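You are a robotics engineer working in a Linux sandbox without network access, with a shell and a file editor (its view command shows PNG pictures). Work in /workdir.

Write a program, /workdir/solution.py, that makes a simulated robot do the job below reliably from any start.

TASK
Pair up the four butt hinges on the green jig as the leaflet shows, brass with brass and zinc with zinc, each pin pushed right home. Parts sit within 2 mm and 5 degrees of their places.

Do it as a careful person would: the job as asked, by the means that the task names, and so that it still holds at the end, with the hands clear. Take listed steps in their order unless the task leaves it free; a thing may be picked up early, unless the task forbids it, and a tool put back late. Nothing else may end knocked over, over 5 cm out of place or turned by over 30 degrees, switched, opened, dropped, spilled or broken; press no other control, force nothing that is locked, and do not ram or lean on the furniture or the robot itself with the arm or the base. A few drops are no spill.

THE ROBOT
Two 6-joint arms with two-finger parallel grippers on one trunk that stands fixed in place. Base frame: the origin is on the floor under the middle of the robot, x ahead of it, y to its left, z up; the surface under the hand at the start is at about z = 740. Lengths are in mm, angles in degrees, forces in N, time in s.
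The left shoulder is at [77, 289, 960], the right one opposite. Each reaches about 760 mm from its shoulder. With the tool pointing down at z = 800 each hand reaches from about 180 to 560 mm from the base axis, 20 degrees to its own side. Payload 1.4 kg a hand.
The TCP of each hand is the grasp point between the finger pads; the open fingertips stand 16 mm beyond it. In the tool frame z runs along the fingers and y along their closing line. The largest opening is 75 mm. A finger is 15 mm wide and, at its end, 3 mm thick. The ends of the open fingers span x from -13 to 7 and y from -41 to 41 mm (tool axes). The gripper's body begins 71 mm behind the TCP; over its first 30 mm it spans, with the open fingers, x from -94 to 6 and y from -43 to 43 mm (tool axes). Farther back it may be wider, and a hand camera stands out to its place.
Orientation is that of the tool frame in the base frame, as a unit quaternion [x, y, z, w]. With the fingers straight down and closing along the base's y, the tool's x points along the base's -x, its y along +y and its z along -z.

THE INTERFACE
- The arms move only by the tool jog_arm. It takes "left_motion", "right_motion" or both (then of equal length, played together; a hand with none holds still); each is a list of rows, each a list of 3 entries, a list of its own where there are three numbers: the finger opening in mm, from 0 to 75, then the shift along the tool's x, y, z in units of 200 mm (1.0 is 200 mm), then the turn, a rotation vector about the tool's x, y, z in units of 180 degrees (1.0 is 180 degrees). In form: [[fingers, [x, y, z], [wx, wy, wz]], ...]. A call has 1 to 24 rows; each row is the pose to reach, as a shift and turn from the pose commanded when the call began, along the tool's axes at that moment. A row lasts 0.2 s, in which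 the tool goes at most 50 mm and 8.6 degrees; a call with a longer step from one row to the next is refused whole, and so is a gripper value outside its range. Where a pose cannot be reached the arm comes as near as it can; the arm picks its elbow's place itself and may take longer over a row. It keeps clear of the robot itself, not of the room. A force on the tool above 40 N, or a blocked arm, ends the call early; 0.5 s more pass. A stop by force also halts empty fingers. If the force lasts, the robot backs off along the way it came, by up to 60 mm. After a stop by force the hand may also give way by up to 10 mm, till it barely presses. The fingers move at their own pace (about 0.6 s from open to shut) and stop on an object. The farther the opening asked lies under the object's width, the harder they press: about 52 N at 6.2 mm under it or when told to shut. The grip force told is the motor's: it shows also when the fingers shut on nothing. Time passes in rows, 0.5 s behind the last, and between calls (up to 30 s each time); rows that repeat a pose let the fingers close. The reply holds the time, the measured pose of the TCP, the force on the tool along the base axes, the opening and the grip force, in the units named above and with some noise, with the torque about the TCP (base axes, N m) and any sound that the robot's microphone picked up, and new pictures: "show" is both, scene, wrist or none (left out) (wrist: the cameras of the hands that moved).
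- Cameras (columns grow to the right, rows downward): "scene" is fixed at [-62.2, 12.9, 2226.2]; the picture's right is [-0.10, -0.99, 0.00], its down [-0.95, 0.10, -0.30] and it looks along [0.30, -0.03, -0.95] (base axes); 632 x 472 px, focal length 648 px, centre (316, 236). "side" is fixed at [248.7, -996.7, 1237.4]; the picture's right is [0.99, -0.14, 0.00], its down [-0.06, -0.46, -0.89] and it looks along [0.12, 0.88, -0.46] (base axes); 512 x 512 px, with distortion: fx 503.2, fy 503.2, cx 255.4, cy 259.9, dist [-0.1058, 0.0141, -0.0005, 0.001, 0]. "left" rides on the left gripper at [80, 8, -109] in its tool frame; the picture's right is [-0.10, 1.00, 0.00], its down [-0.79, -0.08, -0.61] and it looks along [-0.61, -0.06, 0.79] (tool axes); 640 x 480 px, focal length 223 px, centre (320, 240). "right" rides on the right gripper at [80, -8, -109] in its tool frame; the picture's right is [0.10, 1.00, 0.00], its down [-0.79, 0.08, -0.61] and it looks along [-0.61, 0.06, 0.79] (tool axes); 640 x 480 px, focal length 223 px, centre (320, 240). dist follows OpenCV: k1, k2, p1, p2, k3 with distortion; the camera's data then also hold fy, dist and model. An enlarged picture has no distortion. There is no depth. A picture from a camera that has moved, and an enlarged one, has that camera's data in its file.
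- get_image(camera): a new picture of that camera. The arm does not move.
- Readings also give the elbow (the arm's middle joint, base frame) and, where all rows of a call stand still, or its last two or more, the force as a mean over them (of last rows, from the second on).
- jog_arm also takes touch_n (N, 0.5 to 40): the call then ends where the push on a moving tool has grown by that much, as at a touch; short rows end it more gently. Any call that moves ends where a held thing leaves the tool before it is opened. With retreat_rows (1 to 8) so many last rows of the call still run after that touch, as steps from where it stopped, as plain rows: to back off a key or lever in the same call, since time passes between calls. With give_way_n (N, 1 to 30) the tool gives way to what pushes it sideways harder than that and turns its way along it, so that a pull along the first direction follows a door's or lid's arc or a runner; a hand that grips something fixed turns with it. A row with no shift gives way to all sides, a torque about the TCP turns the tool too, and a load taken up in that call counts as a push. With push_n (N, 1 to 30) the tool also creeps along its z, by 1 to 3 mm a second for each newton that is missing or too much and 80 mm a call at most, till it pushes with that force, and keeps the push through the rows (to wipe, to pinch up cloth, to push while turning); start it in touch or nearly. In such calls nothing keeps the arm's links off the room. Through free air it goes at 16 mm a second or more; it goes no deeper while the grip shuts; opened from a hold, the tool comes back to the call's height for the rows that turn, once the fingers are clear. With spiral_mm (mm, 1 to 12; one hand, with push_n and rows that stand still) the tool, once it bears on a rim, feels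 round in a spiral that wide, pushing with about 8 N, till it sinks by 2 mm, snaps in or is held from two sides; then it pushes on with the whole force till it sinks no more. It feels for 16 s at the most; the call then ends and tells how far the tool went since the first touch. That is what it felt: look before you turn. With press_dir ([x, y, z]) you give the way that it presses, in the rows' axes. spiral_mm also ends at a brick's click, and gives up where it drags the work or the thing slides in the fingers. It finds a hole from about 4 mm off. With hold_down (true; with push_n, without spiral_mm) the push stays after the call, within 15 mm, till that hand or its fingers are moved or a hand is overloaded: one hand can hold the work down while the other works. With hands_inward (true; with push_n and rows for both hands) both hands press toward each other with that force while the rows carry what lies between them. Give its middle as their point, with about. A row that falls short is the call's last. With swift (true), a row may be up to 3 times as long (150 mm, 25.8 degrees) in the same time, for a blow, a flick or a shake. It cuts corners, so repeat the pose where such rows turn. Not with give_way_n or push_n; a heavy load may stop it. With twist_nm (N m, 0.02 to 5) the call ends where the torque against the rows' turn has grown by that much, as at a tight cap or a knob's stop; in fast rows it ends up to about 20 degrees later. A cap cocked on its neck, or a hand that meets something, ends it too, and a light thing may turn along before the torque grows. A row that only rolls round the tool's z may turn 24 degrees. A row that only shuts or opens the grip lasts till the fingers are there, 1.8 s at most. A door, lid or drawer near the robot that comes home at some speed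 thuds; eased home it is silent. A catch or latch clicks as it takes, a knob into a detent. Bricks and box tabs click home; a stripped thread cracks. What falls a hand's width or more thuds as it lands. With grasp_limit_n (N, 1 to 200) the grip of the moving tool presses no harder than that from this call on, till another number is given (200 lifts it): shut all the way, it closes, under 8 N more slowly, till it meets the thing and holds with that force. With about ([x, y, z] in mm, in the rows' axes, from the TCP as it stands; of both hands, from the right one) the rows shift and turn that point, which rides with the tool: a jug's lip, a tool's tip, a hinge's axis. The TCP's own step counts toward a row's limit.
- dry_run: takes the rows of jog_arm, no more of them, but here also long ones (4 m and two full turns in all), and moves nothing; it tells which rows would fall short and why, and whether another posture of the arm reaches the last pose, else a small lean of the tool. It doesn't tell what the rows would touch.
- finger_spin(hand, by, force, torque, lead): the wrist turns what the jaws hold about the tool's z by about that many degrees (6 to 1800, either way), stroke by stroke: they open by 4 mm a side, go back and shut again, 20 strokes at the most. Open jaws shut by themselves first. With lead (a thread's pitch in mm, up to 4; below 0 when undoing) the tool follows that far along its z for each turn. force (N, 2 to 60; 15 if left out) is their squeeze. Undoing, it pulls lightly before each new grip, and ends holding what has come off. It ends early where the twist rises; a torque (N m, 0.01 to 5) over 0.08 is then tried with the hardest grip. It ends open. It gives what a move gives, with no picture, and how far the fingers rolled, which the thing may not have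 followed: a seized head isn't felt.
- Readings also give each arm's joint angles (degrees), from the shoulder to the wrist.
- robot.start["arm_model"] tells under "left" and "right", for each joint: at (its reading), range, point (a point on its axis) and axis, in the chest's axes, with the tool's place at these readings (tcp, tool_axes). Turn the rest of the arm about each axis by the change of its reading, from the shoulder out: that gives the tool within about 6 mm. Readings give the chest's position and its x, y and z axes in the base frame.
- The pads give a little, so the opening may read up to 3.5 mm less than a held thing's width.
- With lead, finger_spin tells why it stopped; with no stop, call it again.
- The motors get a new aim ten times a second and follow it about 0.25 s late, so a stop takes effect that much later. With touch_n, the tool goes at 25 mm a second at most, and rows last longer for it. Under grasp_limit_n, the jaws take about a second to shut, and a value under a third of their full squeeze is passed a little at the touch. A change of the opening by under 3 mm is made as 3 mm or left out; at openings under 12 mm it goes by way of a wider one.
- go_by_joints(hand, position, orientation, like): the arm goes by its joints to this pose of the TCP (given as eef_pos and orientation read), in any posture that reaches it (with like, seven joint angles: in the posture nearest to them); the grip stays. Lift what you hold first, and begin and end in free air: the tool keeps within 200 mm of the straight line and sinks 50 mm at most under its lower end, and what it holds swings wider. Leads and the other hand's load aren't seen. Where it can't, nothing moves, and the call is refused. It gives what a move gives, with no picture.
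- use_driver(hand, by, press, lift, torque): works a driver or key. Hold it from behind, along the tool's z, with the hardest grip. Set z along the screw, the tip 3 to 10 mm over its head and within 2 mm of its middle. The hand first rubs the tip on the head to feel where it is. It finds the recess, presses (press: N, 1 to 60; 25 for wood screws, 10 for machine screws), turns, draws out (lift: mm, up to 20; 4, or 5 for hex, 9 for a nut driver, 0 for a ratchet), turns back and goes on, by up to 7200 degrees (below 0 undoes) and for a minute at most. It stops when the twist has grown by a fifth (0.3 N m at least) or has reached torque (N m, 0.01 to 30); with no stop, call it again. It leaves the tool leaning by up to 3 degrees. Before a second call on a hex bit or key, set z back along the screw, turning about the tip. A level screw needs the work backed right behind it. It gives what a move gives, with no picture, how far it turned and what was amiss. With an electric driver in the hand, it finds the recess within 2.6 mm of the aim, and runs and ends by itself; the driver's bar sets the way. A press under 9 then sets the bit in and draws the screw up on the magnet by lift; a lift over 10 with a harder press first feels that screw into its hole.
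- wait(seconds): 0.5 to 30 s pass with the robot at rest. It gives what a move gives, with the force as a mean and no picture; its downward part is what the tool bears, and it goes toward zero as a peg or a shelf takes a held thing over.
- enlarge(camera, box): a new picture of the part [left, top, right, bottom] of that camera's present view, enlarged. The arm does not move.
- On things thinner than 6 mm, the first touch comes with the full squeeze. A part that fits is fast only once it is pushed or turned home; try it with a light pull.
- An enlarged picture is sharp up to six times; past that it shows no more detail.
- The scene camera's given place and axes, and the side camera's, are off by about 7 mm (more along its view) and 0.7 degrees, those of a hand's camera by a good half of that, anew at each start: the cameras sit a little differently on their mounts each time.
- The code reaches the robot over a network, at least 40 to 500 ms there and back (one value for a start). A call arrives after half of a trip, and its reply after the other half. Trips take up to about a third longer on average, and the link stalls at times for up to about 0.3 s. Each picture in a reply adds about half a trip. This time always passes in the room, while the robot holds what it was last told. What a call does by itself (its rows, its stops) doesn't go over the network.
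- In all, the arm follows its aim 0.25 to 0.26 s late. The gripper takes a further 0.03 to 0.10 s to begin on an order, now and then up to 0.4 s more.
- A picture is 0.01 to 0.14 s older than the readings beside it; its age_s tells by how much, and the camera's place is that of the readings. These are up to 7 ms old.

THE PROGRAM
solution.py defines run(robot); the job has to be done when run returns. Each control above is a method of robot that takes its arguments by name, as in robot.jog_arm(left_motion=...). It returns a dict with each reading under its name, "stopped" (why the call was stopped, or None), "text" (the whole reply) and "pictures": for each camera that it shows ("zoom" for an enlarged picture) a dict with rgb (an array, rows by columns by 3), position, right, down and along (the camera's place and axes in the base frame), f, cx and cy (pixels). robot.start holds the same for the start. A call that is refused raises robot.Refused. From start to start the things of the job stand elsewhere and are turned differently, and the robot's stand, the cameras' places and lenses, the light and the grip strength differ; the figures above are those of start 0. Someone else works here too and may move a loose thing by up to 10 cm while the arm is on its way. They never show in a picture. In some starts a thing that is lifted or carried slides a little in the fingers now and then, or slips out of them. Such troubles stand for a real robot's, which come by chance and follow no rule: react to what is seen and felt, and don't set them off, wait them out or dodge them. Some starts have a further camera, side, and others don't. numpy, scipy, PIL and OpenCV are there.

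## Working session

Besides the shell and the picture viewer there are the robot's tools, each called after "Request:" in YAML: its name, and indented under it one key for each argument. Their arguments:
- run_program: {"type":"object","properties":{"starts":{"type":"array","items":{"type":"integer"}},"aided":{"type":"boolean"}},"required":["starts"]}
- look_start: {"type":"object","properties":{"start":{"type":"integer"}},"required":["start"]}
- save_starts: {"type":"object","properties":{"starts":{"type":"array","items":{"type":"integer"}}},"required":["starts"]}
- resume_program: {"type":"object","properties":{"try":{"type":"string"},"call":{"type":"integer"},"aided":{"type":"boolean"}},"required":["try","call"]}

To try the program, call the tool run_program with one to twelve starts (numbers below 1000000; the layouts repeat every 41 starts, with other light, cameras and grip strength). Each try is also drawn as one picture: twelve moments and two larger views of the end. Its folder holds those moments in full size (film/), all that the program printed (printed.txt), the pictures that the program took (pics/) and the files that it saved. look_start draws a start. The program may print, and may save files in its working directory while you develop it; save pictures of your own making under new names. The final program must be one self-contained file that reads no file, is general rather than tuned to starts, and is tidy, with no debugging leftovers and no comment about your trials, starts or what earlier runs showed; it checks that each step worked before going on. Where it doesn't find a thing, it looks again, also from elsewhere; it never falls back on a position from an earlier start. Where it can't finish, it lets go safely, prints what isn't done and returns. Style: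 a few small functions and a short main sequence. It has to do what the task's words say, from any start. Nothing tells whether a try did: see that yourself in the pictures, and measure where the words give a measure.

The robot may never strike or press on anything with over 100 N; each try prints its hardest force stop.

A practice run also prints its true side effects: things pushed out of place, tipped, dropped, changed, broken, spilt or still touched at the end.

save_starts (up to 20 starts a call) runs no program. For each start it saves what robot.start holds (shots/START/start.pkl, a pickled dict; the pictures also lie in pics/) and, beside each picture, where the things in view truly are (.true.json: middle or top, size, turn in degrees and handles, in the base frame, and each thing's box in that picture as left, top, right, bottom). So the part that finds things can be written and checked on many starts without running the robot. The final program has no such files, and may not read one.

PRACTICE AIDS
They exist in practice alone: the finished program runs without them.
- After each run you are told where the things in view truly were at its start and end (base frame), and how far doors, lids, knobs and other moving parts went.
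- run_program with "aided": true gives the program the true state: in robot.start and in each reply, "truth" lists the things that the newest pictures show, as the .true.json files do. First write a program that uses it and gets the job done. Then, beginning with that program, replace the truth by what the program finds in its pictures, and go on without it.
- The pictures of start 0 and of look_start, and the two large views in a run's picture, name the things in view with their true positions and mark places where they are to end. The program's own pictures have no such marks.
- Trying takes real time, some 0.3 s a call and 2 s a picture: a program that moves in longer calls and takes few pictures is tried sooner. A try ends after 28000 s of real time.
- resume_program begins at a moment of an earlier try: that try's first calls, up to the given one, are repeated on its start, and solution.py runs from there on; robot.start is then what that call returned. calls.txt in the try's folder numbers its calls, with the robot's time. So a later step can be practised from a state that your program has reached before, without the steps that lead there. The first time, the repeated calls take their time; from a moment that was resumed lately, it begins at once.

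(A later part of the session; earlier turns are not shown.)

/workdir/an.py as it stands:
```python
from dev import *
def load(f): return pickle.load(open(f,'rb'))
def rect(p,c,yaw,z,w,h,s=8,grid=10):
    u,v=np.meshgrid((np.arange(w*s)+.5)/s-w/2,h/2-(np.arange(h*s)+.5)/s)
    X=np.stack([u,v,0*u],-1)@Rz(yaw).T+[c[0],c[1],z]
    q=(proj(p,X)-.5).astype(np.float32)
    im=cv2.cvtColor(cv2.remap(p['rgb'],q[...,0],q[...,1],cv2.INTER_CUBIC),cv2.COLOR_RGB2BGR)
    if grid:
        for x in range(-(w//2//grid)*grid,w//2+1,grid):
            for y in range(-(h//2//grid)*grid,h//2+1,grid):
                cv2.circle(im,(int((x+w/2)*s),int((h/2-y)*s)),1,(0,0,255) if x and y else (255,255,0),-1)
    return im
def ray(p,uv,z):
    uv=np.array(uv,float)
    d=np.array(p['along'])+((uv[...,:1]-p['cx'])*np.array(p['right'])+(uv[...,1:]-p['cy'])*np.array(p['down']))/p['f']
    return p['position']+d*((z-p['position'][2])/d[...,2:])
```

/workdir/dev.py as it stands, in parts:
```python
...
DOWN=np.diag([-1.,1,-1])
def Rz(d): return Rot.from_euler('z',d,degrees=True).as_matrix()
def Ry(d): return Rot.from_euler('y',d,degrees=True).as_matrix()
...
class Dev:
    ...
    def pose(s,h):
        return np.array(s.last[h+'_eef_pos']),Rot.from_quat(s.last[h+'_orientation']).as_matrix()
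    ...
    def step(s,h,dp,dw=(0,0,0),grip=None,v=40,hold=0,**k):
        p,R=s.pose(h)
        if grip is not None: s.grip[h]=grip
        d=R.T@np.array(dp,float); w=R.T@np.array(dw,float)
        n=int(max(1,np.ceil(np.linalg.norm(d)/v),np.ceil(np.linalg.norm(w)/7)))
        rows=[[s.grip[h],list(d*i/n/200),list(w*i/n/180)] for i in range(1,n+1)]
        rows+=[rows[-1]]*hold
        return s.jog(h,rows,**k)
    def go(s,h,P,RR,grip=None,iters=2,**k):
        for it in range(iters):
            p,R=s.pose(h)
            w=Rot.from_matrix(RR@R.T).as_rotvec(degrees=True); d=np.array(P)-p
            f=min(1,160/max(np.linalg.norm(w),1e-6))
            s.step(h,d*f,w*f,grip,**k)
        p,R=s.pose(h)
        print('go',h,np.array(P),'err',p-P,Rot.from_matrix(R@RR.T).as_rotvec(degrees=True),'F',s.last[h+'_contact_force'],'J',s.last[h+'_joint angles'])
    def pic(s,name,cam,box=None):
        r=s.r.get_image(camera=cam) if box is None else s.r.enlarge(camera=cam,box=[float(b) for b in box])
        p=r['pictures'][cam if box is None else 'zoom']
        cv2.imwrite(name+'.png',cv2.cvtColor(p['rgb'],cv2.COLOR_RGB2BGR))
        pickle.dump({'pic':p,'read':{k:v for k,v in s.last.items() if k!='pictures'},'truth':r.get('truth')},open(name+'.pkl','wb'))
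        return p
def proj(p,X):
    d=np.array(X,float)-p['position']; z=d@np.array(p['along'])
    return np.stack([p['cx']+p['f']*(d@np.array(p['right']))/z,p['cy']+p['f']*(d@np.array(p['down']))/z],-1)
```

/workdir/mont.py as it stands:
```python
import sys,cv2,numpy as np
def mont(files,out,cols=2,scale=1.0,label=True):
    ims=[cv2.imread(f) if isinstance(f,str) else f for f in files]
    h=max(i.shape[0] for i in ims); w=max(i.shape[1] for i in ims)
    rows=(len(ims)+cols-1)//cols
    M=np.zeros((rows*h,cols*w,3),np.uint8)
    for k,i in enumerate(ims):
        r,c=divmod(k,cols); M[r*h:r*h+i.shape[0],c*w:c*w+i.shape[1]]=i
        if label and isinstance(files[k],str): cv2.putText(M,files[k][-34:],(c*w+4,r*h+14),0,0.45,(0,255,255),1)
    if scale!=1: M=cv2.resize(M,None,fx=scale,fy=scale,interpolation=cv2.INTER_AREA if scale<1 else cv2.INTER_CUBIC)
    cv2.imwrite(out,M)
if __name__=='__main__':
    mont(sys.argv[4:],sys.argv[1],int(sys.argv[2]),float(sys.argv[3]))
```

View /workdir/m.png

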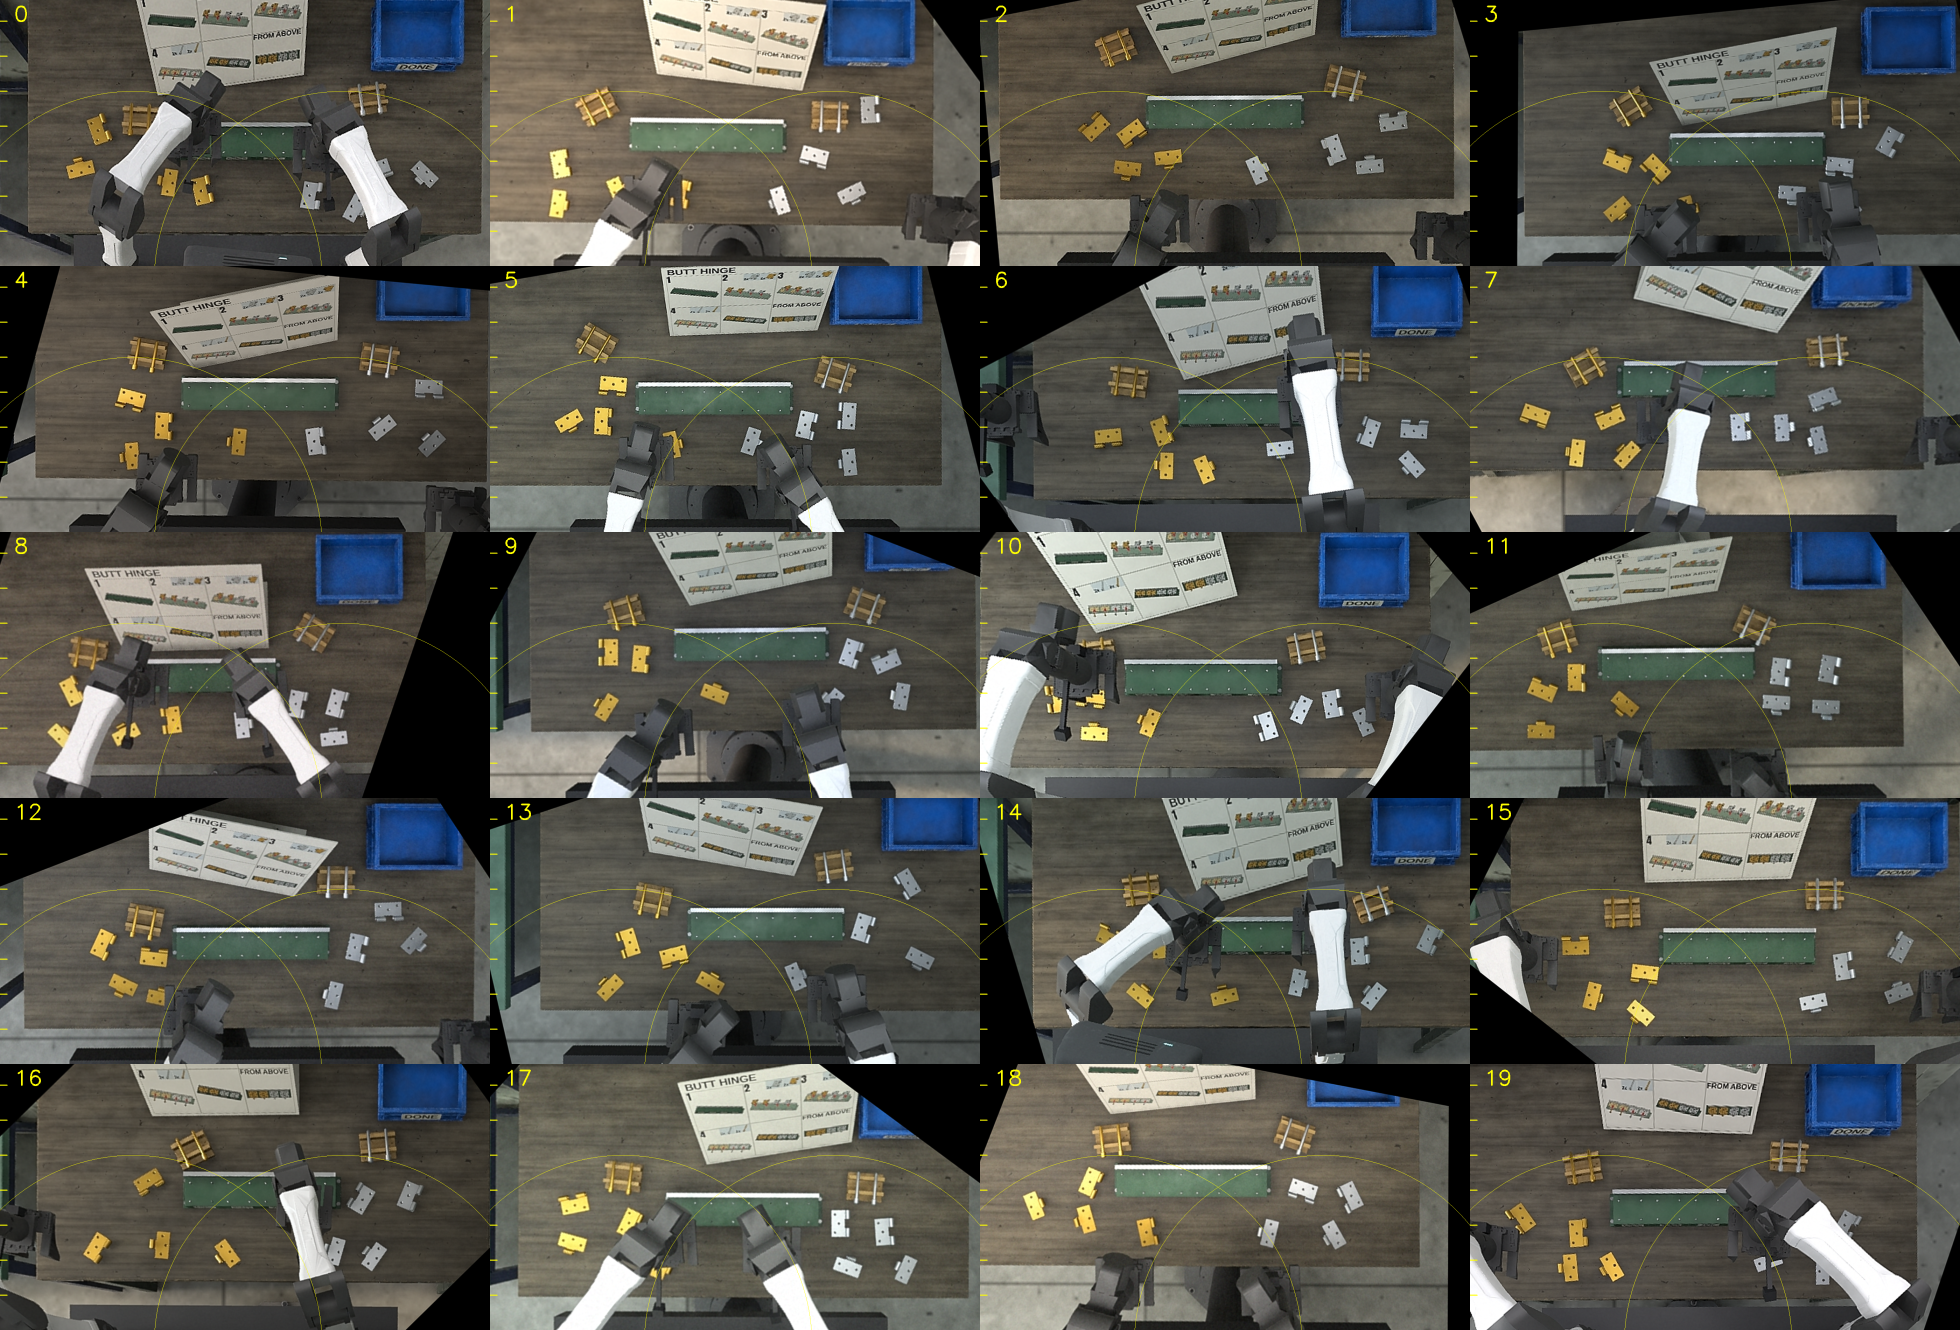

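```bash
cd /workdir; cat > solution.py <<'E'
import sys,os; sys.path.insert(0,'/workdir')
from dev import *
def zoom(d,name,cam,X,w):
    p=d.r.get_image(camera=cam)['pictures'][cam]
    u,v=proj(p,X); h=w*p['rgb'].shape[0]/p['rgb'].shape[1]
    return d.pic(name,cam,[u-w/2,v-h/2,u+w/2,v+h/2])
def run(robot):
    d=Dev(robot)
    d.go('left',[250,420,950],DOWN,grip=75)
    d.go('right',[300,-560,960],DOWN,grip=0); zoom(d,'f0','side',d.pose('right')[0]+[0,0,10],85)
    d.go('right',[300,-560,960],Rz(-90)@DOWN,grip=14); zoom(d,'f1','side',d.pose('right')[0]+[0,0,10],85)
    zoom(d,'f1b','side',d.pose('right')[0]+[0,0,90],300)
    d.go('right',[300,-560,960],DOWN,grip=14); zoom(d,'f2','side',d.pose('right')[0]+[0,0,90],300)
    k=0
    for X,nm in (([295,-211,747],'two'),([257,-340,747],'one'),([540,-346,766],'pin'),([440,-130,768],'jig')):
        X=np.array(X,float)
        for yaw,tilt in ((0,-25),(0,20),(60,0),(-60,0)):
            if nm in('pin','jig') and tilt<0: tilt=0
            R=Rz(yaw)@Ry(-tilt)@DOWN
            P=X-R@np.array([25,0,40.]); P[2]=max(P[2],X[2]+35)
            d.go('right',P+[0,0,40],R,grip=75,iters=1); d.go('right',P,R)
            zoom(d,'%s%d'%(nm,k%4),'right',X,200); k+=1
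        d.step('right',[0,0,60])
E
```

```text
(no output)
```

Request:
run_program:
  starts: [0]

```text
start 0: the program ran to its end; ended at 96 s after 100 calls; force stops 0; side effects: none; picture: runs/004_start0/film.png
truly, at the start (base frame, mm): brass two-knuckle leaf middle [309.0, 99.0, 747.0], turned -77.0 degrees; brass one-knuckle leaf middle [333.0, 202.0, 747.0], turned -99.0 degrees; brass hinge pin middle [502.0, 300.0, 766.0], turned -93.0 degrees; brass two-knuckle leaf middle [482.0, 393.0, 747.0], turned -71.0 degrees; brass one-knuckle leaf middle [376.0, 450.0, 747.0], turned -166.0 degrees; brass hinge pin middle [500.0, 250.0, 766.0], turned -93.0 degrees; zinc two-knuckle leaf middle [295.0, -211.0, 747.0], turned -99.0 degrees; zinc one-knuckle leaf middle [257.0, -340.0, 747.0], turned 61.0 degrees; zinc hinge pin middle [559.0, -346.0, 766.0], turned -82.0 degrees; zinc two-knuckle leaf middle [366.0, -398.0, 747.0], turned -161.0 degrees; zinc one-knuckle leaf middle [352.0, -530.0, 747.0], turned -44.0 degrees; zinc hinge pin middle [565.0, -395.0, 766.0], turned -82.0 degrees; brass pin rest middle [507.0, 275.0, 753.0], turned -93.0 degrees; butt hinge leaflet middle [704.0, 34.0, 873.0], turned -82.0 degrees; zinc pin rest middle [567.0, -370.0, 753.0], turned -82.0 degrees
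truly, at the end (base frame, mm): brass two-knuckle leaf middle [309.0, 99.0, 747.0], turned -77.0 degrees; brass one-knuckle leaf middle [333.0, 202.0, 747.0], turned -99.0 degrees; brass hinge pin middle [502.0, 300.0, 766.0], turned -93.0 degrees; brass two-knuckle leaf middle [482.0, 393.0, 747.0], turned -71.0 degrees; brass one-knuckle leaf middle [376.0, 450.0, 747.0], turned -166.0 degrees; brass hinge pin middle [500.0, 250.0, 766.0], turned -93.0 degrees; zinc two-knuckle leaf middle [295.0, -211.0, 747.0], turned -99.0 degrees; zinc one-knuckle leaf middle [257.0, -340.0, 747.0], turned 61.0 degrees; zinc hinge pin middle [559.0, -346.0, 766.0], turned -82.0 degrees; zinc two-knuckle leaf middle [366.0, -398.0, 747.0], turned -161.0 degrees; zinc one-knuckle leaf middle [352.0, -530.0, 747.0], turned -44.0 degrees; zinc hinge pin middle [565.0, -395.0, 766.0], turned -82.0 degrees; zinc pin rest middle [567.0, -370.0, 753.0], turned -82.0 degrees; butt hinge leaflet middle [704.0, 34.0, 873.0], turned -82.0 degrees; brass pin rest middle [507.0, 275.0, 753.0], turned -93.0 degrees
.1 ] [-0.78 -0.21  0.92] F [3.4, -0.9, -1.3] J [-22.6, 7.6, 0.0, 134.6, 37.3, 90.6, 36.5]
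go right [ 269.5  -361.65  787.  ] err [-0.1  -0.35  0.1 ] [-0.16 -0.04 -0.1 ] F [0.2, -0.1, 2.8] J [-23.3, 14.0, 0.0, 138.2, 27.7, 90.1, 36.8]
go right [ 565. -346.  846.] err [-35.6  -4.4  -4.4] [ 0.34  1.15 -7.57] F [5.7, -1.8, -2.3] J [-6.4, 73.1, 0.0, 20.6, 87.5, 89.7, 1.2]
go right [ 565. -346.  806.] err [-25.7  -5.   39.8] [ 0.34 -1.38 -5.96] F [1.5, -0.9, -0.5] J [-6.2, 74.2, 0.0, 16.9, 87.5, 89.6, -0.2]
go right [ 549.81 -346.    852.14] err [ 1.19 -2.4  -6.64] [-0.41  0.19 -0.31] F [-5.0, 1.4, -0.3] J [-5.6, 45.4, 0.0, 71.9, 43.0, 88.6, -5.2]
go right [ 549.81 -346.    812.14] err [-1.91  2.1  -2.74] [0.15 0.55 0.49] F [-7.4, 1.3, 0.8] J [-5.4, 47.7, 0.0, 76.2, 36.8, 87.9, -5.4]
go right [ 552.5  -324.35  846.  ] err [ 0.3  -1.95  2.  ] [ 1.11 -0.55 -0.67] F [-7.9, 0.6, -0.2] J [0.9, 66.1, 0.0, 32.5, 80.7, 88.8, -58.5]
go right [ 552.5  -324.35  806.  ] err [ -6.8   -0.35 -14.9 ] [-0.16  1.89  0.16] F [13.7, -0.1, -1.0] J [1.6, 68.1, 0.0, 42.0, 71.7, 90.2, -58.6]
go right [ 552.5  -367.65  846.  ] err [  0.5   32.65 -24.2 ] [-1.37 -1.11 87.76] F [-3.2, 0.5, 1.4] J [-1.5, 77.1, 0.0, 16.6, 84.7, 90.2, -29.3]
go right [ 552.5  -367.65  806.  ] err [-11.4   27.25  -1.5 ] [ 0.68  1.17 74.25] F [1.9, -1.7, -1.6] J [-3.1, 80.0, 0.0, 15.1, 86.1, 90.2, -17.4]
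go right [ 465. -130.  848.] err [ -3.4  -3.1 -12.6] [-0.34  1.83 -0.23] F [-1.8, -1.7, -0.6] J [20.4, 54.2, 0.0, 58.7, 68.8, 89.6, 20.6]
go right [ 465. -130.  808.] err [-0.4  0.1  4.2] [ 0.11 -0.34 -0.11] F [0.0, -0.5, -0.5] J [20.8, 54.1, 0.0, 63.9, 61.7, 90.1, 20.9]
go right [ 449.81 -130.    854.14] err [ 0.19  2.2  -6.54] [-0.29  0.66  0.3 ] F [4.0, -0.6, -1.4] J [24.7, 31.6, 0.0, 94.3, 36.5, 98.0, 23.0]
go right [ 449.81 -130.    814.14] err [-2.71 -1.6  -5.14] [-0.45  0.77 -0.08] F [-0.5, 0.7, 0.6] J [24.4, 34.6, 0.0, 99.1, 28.8, 98.2, 23.2]
go right [ 452.5  -108.35  848.  ] err [ 1.5  -3.45 -0.3 ] [-0.23 -0.53 -0.92] F [-9.3, -5.8, -0.6] J [28.6, 50.4, 0.0, 62.5, 66.8, 90.5, -30.5]
go right [ 452.5  -108.35  808.  ] err [1.3  0.15 0.6 ] [0.   0.   0.26] F [1.1, -0.2, 0.9] J [29.0, 53.5, 0.0, 65.9, 60.6, 90.0, -31.3]
go right [ 452.5  -151.65  848.  ] err [ -8.2    3.05 -12.1 ] [-0.19  1.96  1.18] F [0.6, -0.6, -1.0] J [15.5, 41.0, 0.0, 82.2, 58.8, 89.7, 74.3]
go right [ 452.5  -151.65  808.  ] err [-1.6   0.05 -1.8 ] [ 0.13  0.45 -0.1 ] F [-2.3, -0.7, 1.2] J [14.9, 43.0, 0.0, 85.8, 51.6, 89.8, 75.0]
```

```bash
cd /workdir/runs/004_start0; python3 ../../mont.py /workdir/m.png 4 0.95 f0.png f1.png f1b.png f2.png;  python3 ../../mont.py /workdir/m2.png 4 0.75 two?.png one?.png pin?.png jig?.png
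```

```text
(no output)
```

View /workdir/m.png

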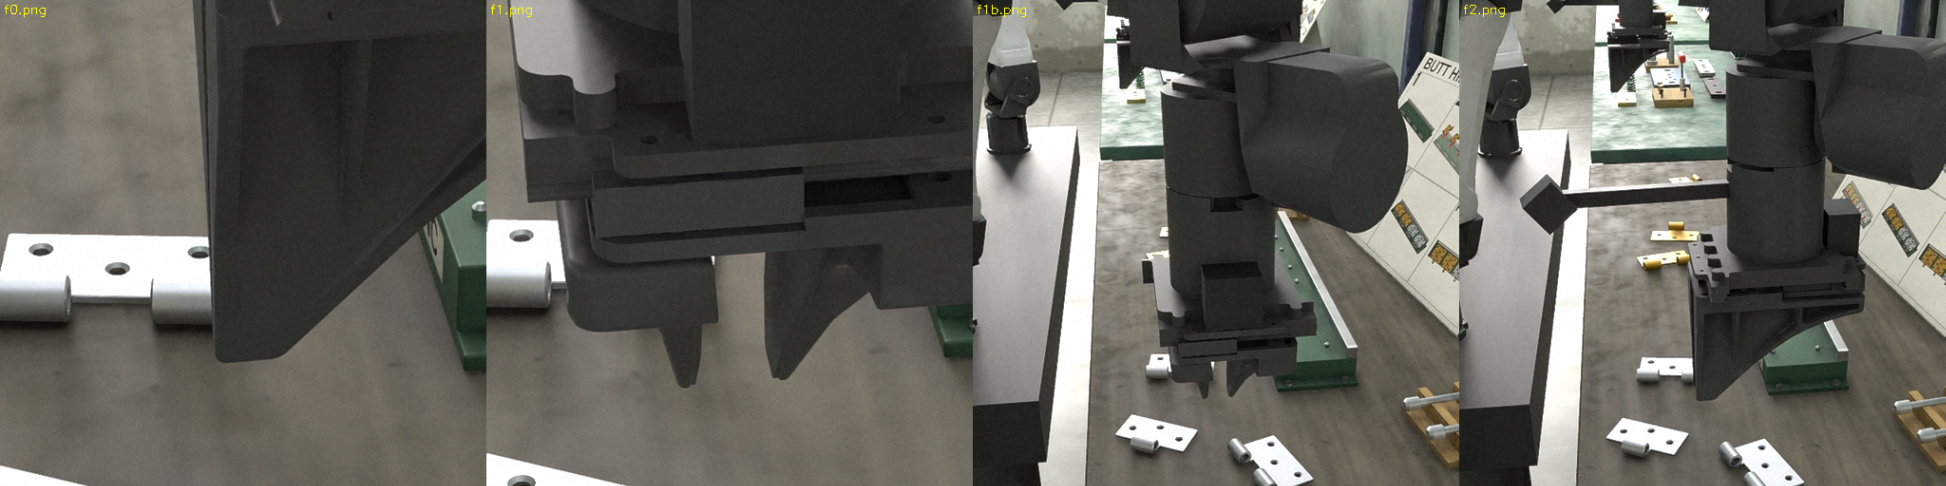

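View /workdir/m2.png

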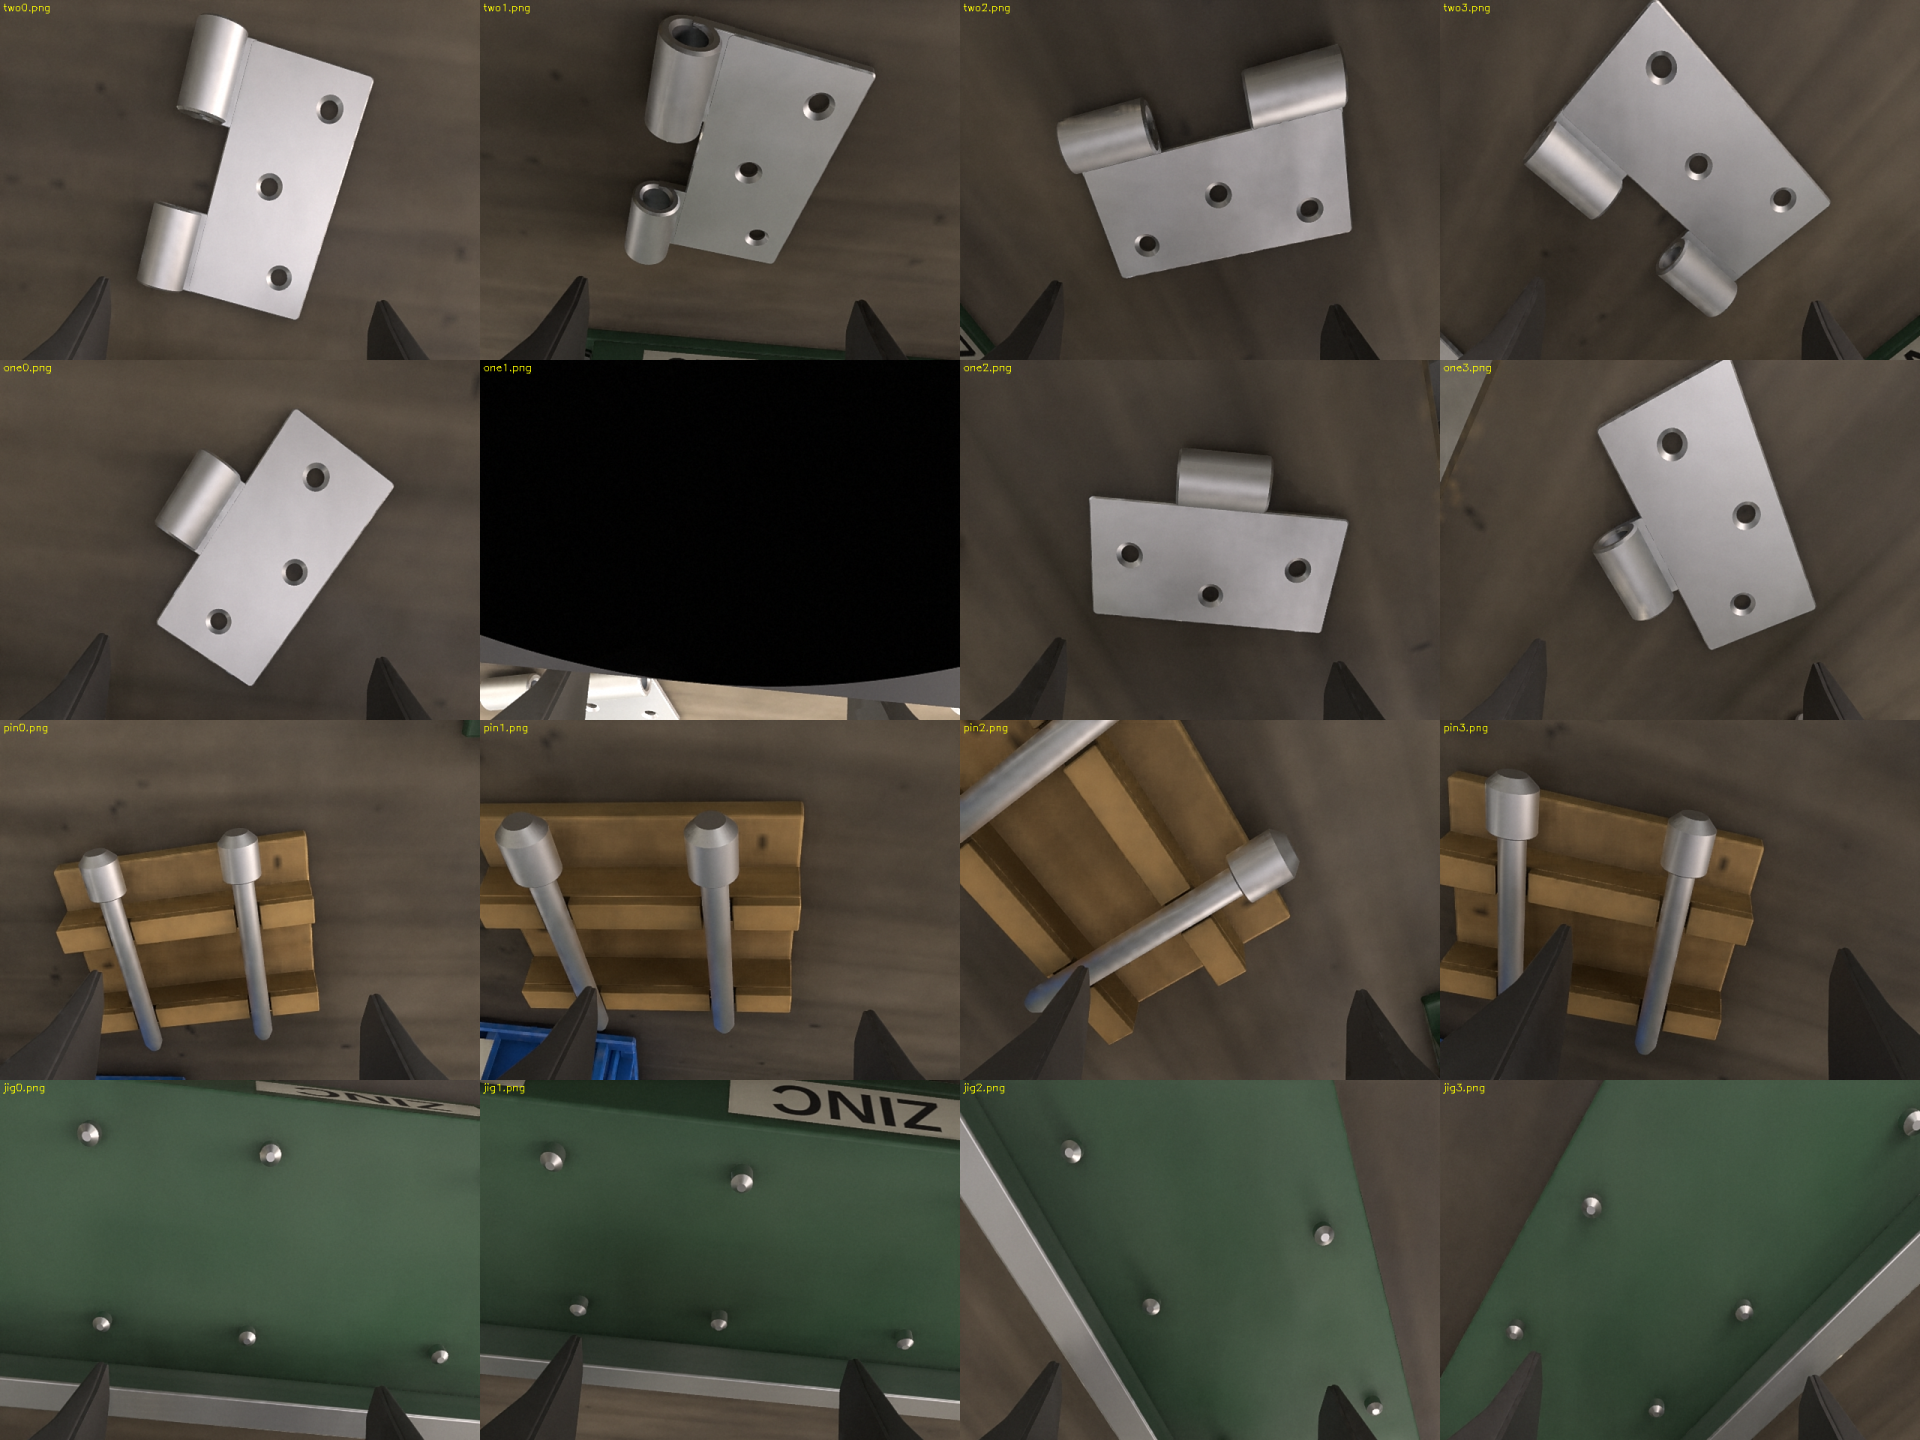

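```bash
cd /workdir/runs/004_start0; python3 - <<'E'
import cv2,sys; sys.path.insert(0,'/workdir')
from mont import mont
def c(f,x,y,w,h,s): return cv2.resize(cv2.imread(f)[y:y+h,x:x+w],None,fx=s,fy=s,interpolation=cv2.INTER_CUBIC)
mont([c('two1.png',180,0,360,200,2.2),c('jig1.png',290,90,120,66,6.6),c('pin2.png',220,130,270,150,2.9),c('one3.png',190,120,300,230,1.9)],'/workdir/m.png',2)
E
```

```text
(no output)
```

View /workdir/m.png

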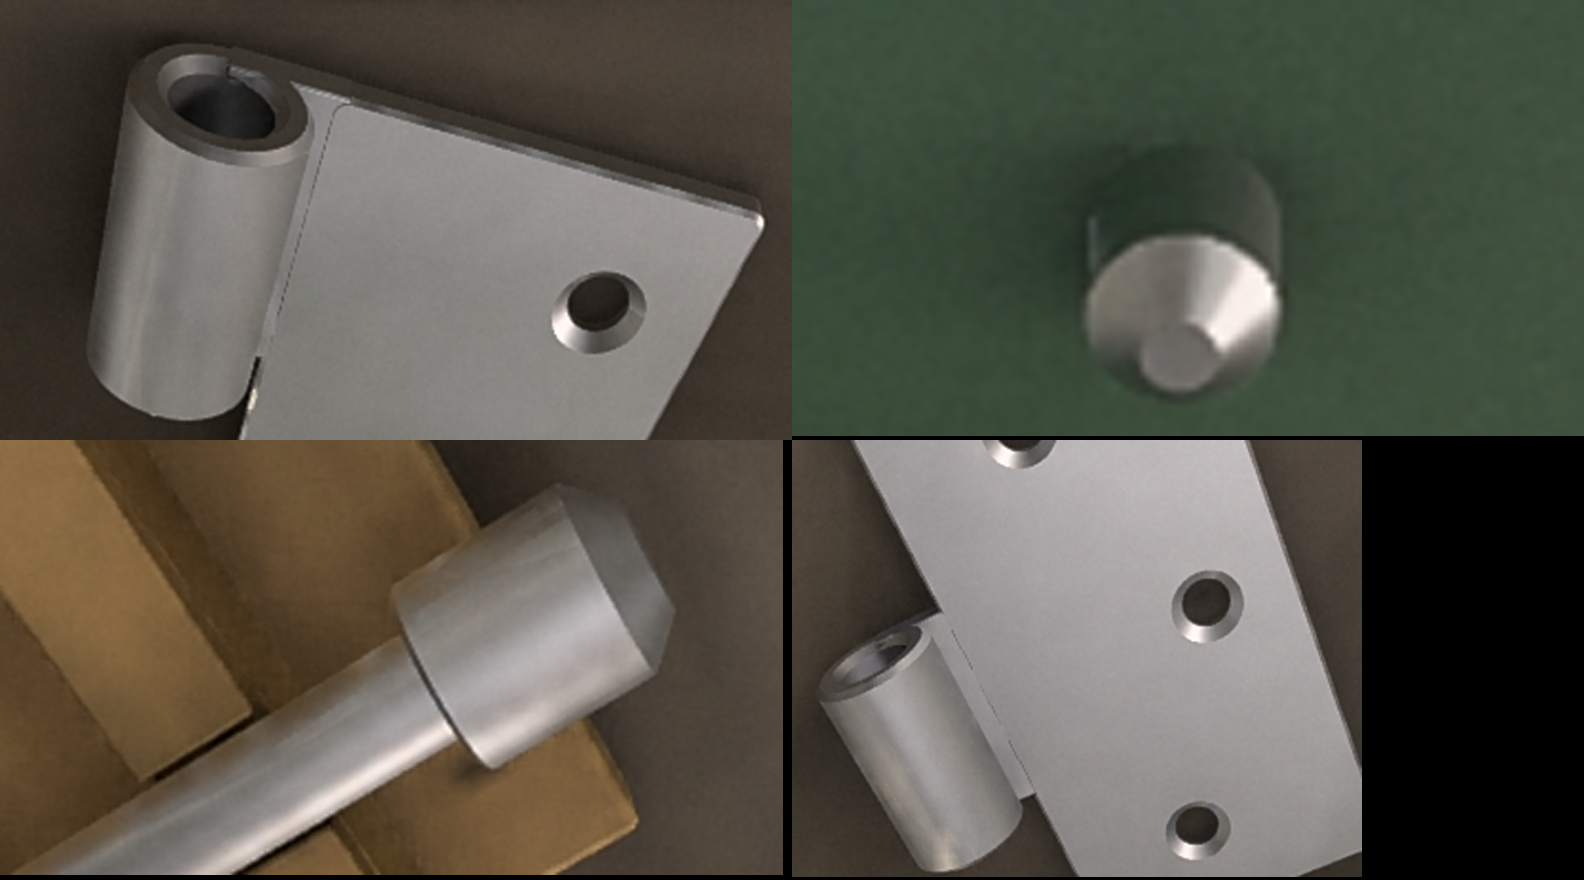

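```bash
cd /workdir
cat > fitcal.py <<'E'
from an import *
from scipy.optimize import least_squares
def T(R=np.eye(3),p=(0,0,0)):
    M=np.eye(4); M[:3,:3]=R; M[:3,3]=p; return M
inv=np.linalg.inv
def app(M,P): return np.asarray(P,float)@M[:3,:3].T+M[:3,3]
def cam(p): return T(np.array([p['right'],p['down'],p['along']]).T,p['position'])
def line(a,b,n=None,face=(0,0,0),step=2.0):
    a,b=np.array(a,float),np.array(b,float); L=np.linalg.norm(b-a); n=n or max(2,int(L/step))
    t=(np.arange(n)+.5)[:,None]/n
    return np.hstack([a+t*(b-a),np.tile((b-a)/L,(n,1)),np.tile(face,(n,1))])
def ring(c,r,axis,n=20,face=(0,0)):
    e=np.eye(3); w,u,v=e[axis],e[(axis+1)%3],e[(axis+2)%3]
    a=np.arange(n)[:,None]*2*np.pi/n; rad=np.cos(a)*u+np.sin(a)*v
    return np.hstack([c+r*rad,np.cross(w,rad),face[0]*w+face[1]*rad])
def sides(a,b,r,eye,n):
    a,b=np.array(a,float),np.array(b,float); w=(b-a)/np.linalg.norm(b-a)
    d=eye-a; d-=w*(d@w); D=np.linalg.norm(d); d/=D; c=min(r/D,1); s=np.sqrt(1-c*c)
    return np.vstack([line(a+o,b+o,n) for o in (r*(c*d+k*s*np.cross(w,d)) for k in(1,-1))])
def box(lo,hi,m=.3): return np.vstack([np.eye(3),-np.eye(3)]),np.r_[np.array(hi)-m,-np.array(lo)-m]
def rod(x0,x1,z,r,m=.3):
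    a=np.arange(16)*np.pi/8; A=np.vstack([np.c_[0*a,np.cos(a),np.sin(a)],[[1,0,0],[-1,0,0]]])
    return A,np.r_[r-m+z*np.sin(a),x1-m,-x0-m]
def hidden(P,eye,solids):
    h=np.zeros(len(P),bool)
    for A,b in solids:
        f0=A@eye-b; f1=P@A.T-b
        with np.errstate(all='ignore'): t=f0/(f0-f1)
        tin=np.where(f0>0,np.where(f1<0,t,9),0).max(1); tout=np.where((f0<=0)&(f1>0),t,1).min(1)
        h|=tin<tout
    return h
def edges(p,M,E,reach):
    P=app(M,E[:,:3]); Q=app(M,E[:,:3]+.1*E[:,3:6])
    px=lambda P:P[:,:2]/P[:,2:]*p['f']+[p['cx']-.5,p['cy']-.5]
    u=px(P); t=px(Q)-u; t/=np.linalg.norm(t,axis=1)[:,None]+1e-9; n=np.c_[-t[:,1],t[:,0]]
    s=np.arange(-reach,reach+.01,.5)
    g=(u[:,None]+s[None,:,None]*n[:,None]).astype(np.float32)
    if 'gx' not in p:
        im=cv2.GaussianBlur(np.sqrt(p['rgb'].astype(np.float32)+10)*16,(0,0),.9); p['gx']=cv2.Sobel(im,-1,1,0)/8; p['gy']=cv2.Sobel(im,-1,0,1)/8
    G=[cv2.remap(p[k],g[...,0],g[...,1],cv2.INTER_CUBIC) for k in('gx','gy')]
    m=np.linalg.norm(G[0]*n[:,0,None,None]+G[1]*n[:,1,None,None],axis=2)
    side=np.linalg.norm(G[0]*t[:,0,None,None]+G[1]*t[:,1,None,None],axis=2)
    peak=np.zeros_like(m,bool); peak[:,1:-1]=(m[:,1:-1]>=m[:,:-2])&(m[:,1:-1]>m[:,2:])
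    sc=np.where(peak&(m>2*side)&(m>2),m/(m+8),0)*np.exp(-2*(s/reach)**2)
    k=np.clip(sc.argmax(1),1,len(s)-2); i=np.arange(len(u))
    a,b,c=m[i,k-1],m[i,k],m[i,k+1]
    d=s[k]+.5*np.clip(.5*(a-c)/(a-2*b+c-1e-9),-1,1)
    w=np.where(sc.max(1)>0,b/(b+8),0)
    return u+d[:,None]*n,n,w,u
def resid(p,M,E,q,n):
    P=app(M,E[:,:3]); return ((P[:,:2]/P[:,2:]*p['f']+[p['cx']-.5,p['cy']-.5]-q)*n).sum(1)
def dT(x): return T(Rot.from_rotvec(x[3:6]).as_matrix(),x[:3])
def fitall(views,D,free,reaches=(14,10,7,5,4,3,3,2.5,2.5)):
    D=dict(D)
    for reach in reaches:
        obs=[]
        for v in views:
            eye=inv(v['M'])[:3,3]; E,S=v['model'](D,eye)
            ok=~hidden(E[:,:3],eye,S)&(((eye-E[:,:3])*E[:,6:]).sum(1)>=0)
            q,n,w,u=edges(v['p'],v['M'],E,reach); H,W=v['p']['rgb'].shape[:2]
            ok&=(u[:,0]>3)&(u[:,1]>3)&(u[:,0]<W-4)&(u[:,1]<H-4)
            obs.append((eye,q,n,w*ok)); v['dbg']=(u[ok],q[ok&(w>0)])
        def fun(x):
            DD=dict(D); DD.update({k:D[k]+x[i] for i,k in enumerate(free)}); out=[x[:len(free)]*.3]
            for j,(v,(eye,q,n,w)) in enumerate(zip(views,obs)):
                E,_=v['model'](DD,eye); y=x[len(free)+6*j:][:6]
                out.append(resid(v['p'],v['M']@dT(y*[1,1,1,.02,.02,.02]),E,q,n)*np.sqrt(w)); out.append(y*.01)
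                if 'up' in v: out.append([(v['M']@dT(y*[1,1,1,.02,.02,.02]))[:3,1]@v['up']*100])
            return np.concatenate(out)
        r=least_squares(fun,np.zeros(len(free)+6*len(views)),loss='cauchy',f_scale=reach/6,max_nfev=8)
        D.update({k:D[k]+r.x[i] for i,k in enumerate(free)})
        for j,v in enumerate(views): v['M']=v['M']@dT(r.x[len(free)+6*j:][:6]*[1,1,1,.02,.02,.02])
    print({k:round(float(x),2) for k,x in D.items()}, 'median res',np.median(np.abs(r.fun[r.fun!=0])))
    return D
def draw(v,s=1):
    im=cv2.resize(cv2.cvtColor(v['p']['rgb'],cv2.COLOR_RGB2BGR),None,fx=s,fy=s,interpolation=cv2.INTER_CUBIC)
    for a in v['dbg'][0]: cv2.circle(im,tuple((((a+.5)*s-.5)*16).astype(int)),16,(0,0,255),-1,cv2.LINE_AA,4)
    return im
def pnp(p,X,uv):
    K=np.array([[p['f'],0,p['cx']],[0,p['f'],p['cy']],[0,0,1.]])
    ok,r,t=cv2.solvePnP(np.array(X,float),np.array(uv,float),K,None,flags=cv2.SOLVEPNP_SQPNP)
    return T(cv2.Rodrigues(r)[0],t[:,0])
def leaf(two):
    def f(D,eye):
        s=1 if two else -1; t=D['t']; L=D['L']; yo=s*D['yo']; yi=s*D['yi']; R=D['R']; zc=D['zc']; ch=D['ch']
        a,b=(36,25) if two else (25,36)
        a,b=(D['h1'],D['h2']) if two else (D['h2'],D['h1'])
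        E=[]
        for x,y in((26,a),(-26,a),(0,b)):
            E+=[ring([x,s*y,t],D['rs'],2,20),ring([x,s*y,t-D['dz']],D['rh'],2,16,(.7,-.72))]
        K=[(-L,-D['k2']),(D['k2'],L)] if two else [(-D['k1'],D['k1'])]
        zt=t-D['e']
        E+=[line((-L+1,yo,zt),(L-1,yo,zt),30),line((-L,yi+s,zt),(-L,yo-s,zt),16),line((L,yi+s,zt),(L,yo-s,zt),16)]
        E+=[line((-12,yi,zt),(12,yi,zt),10)] if two else [line((-L+1,yi,zt),(-14,yi,zt),10),line((L-1,yi,zt),(14,yi,zt),10)]
        S=[box((-L,min(yi,yo),0),(L,max(yi,yo),t-1.6))]
        for x0,x1 in K:
            E+=[sides((x0+1,0,zc),(x1-1,0,zc),R,eye,10)]
            for x,k in((x0,-1),(x1,1)):
                E+=[ring([x-k*ch,0,zc],R,0,24,(0,1)),ring([x,0,zc],D['rb'],0,16,(k,0)),ring([x,0,zc],R-ch,0,24,(k,0))]
            S.append(rod(x0+ch,x1-ch,zc,R))
        return np.vstack(E),S
    return f
E
cat > c1.py <<'E'
from fitcal import *
from mont import mont
R='runs/004_start0/'
k=4/3
H2=[(26,36,2.5),(0,25,2.5),(-26,36,2.5),(38,46,2.5),(-38,46,2.5)]
H1=[(26,-25,2.5),(0,-36,2.5),(-26,-25,2.5),(38,-46,2.5),(-38,-46,2.5)]
pts={'two0':[(279,277),(269,186),(329,108),(298,320),(374,78)],'two1':[(277,237),(268,173),(338,105),(294,264),(396,70)],'two2':[(187,245),(258,194),(350,210),(163,279),(392,231)],'two3':[(343,199),(258,165),(221,67),(391,204),(216,-2)],
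'one0':[(316,117),(294,212),(218,261),(395,126),(251,327)],'one2':[(338,210),(250,235),(169,194),(361,272),(133,252)],'one3':[(232,84),(306,154),(302,243),(288,-8),(376,246)]}
V=[]
for n,uv in pts.items():
    p=load(R+n+'.pkl')['pic']; two='two' in n
    V.append(dict(p=p,M=pnp(p,H2 if two else H1,np.array(uv)*k),model=leaf(two)))
p=load('runs/003_start0/a1z.pkl')['pic']
V.append(dict(p=p,M=pnp(p,H2,[(399,261),(330,187),(342,70),(446,288),(372,2)]),model=leaf(True)))
D=dict(t=2.5,L=38,yo=46,yi=8.3,R=7,zc=7,ch=.7,h1=36,h2=25,rs=4,rh=2.75,dz=1.2,k2=13.2,k1=12.4,e=.3,rb=5)
D=fitall(V,D,[k for k in D if k not in('t','h1')])
for v in V:
    W=cam(v['p'])@v['M']; print(W[:3,3],Rot.from_matrix(W[:3,:3]).as_euler('xyz',degrees=True))
mont([draw(v) for v in V],'m.png',3)
E
time python3 c1.py
```

```text
{'t': 2.5, 'L': 37.94, 'yo': 46.08, 'yi': 8.55, 'R': 7.32, 'zc': 6.89, 'ch': 0.69, 'h1': 36.0, 'h2': 25.0, 'rs': 4.03, 'rh': 2.68, 'dz': 1.45, 'k2': 13.01, 'k1': 12.55, 'e': 0.63, 'rb': 6.56} median res 0.15885866160439138
[ 291.49 -226.24  742.57] [  0.72   2.42 -10.22]
[ 293.9  -227.09  736.63] [ 0.83  1.8  -8.9 ]
[ 288.38 -226.5   736.88] [ 0.97  2.51 -9.49]
[ 294.07 -230.79  738.84] [ 1.01  2.06 -9.62]
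[ 247.06 -353.24  741.25] [ -0.21  -2.4  150.54]
[ 244.97 -350.6   735.72] [ -0.91  -2.42 151.55]
[ 252.15 -356.38  738.97] [ -0.49  -1.04 151.21]
[315.19  79.77 736.47] [ 0.84  0.34 12.78]
real	0m32.452s
user	0m38.200s
sys	0m0.207s
```

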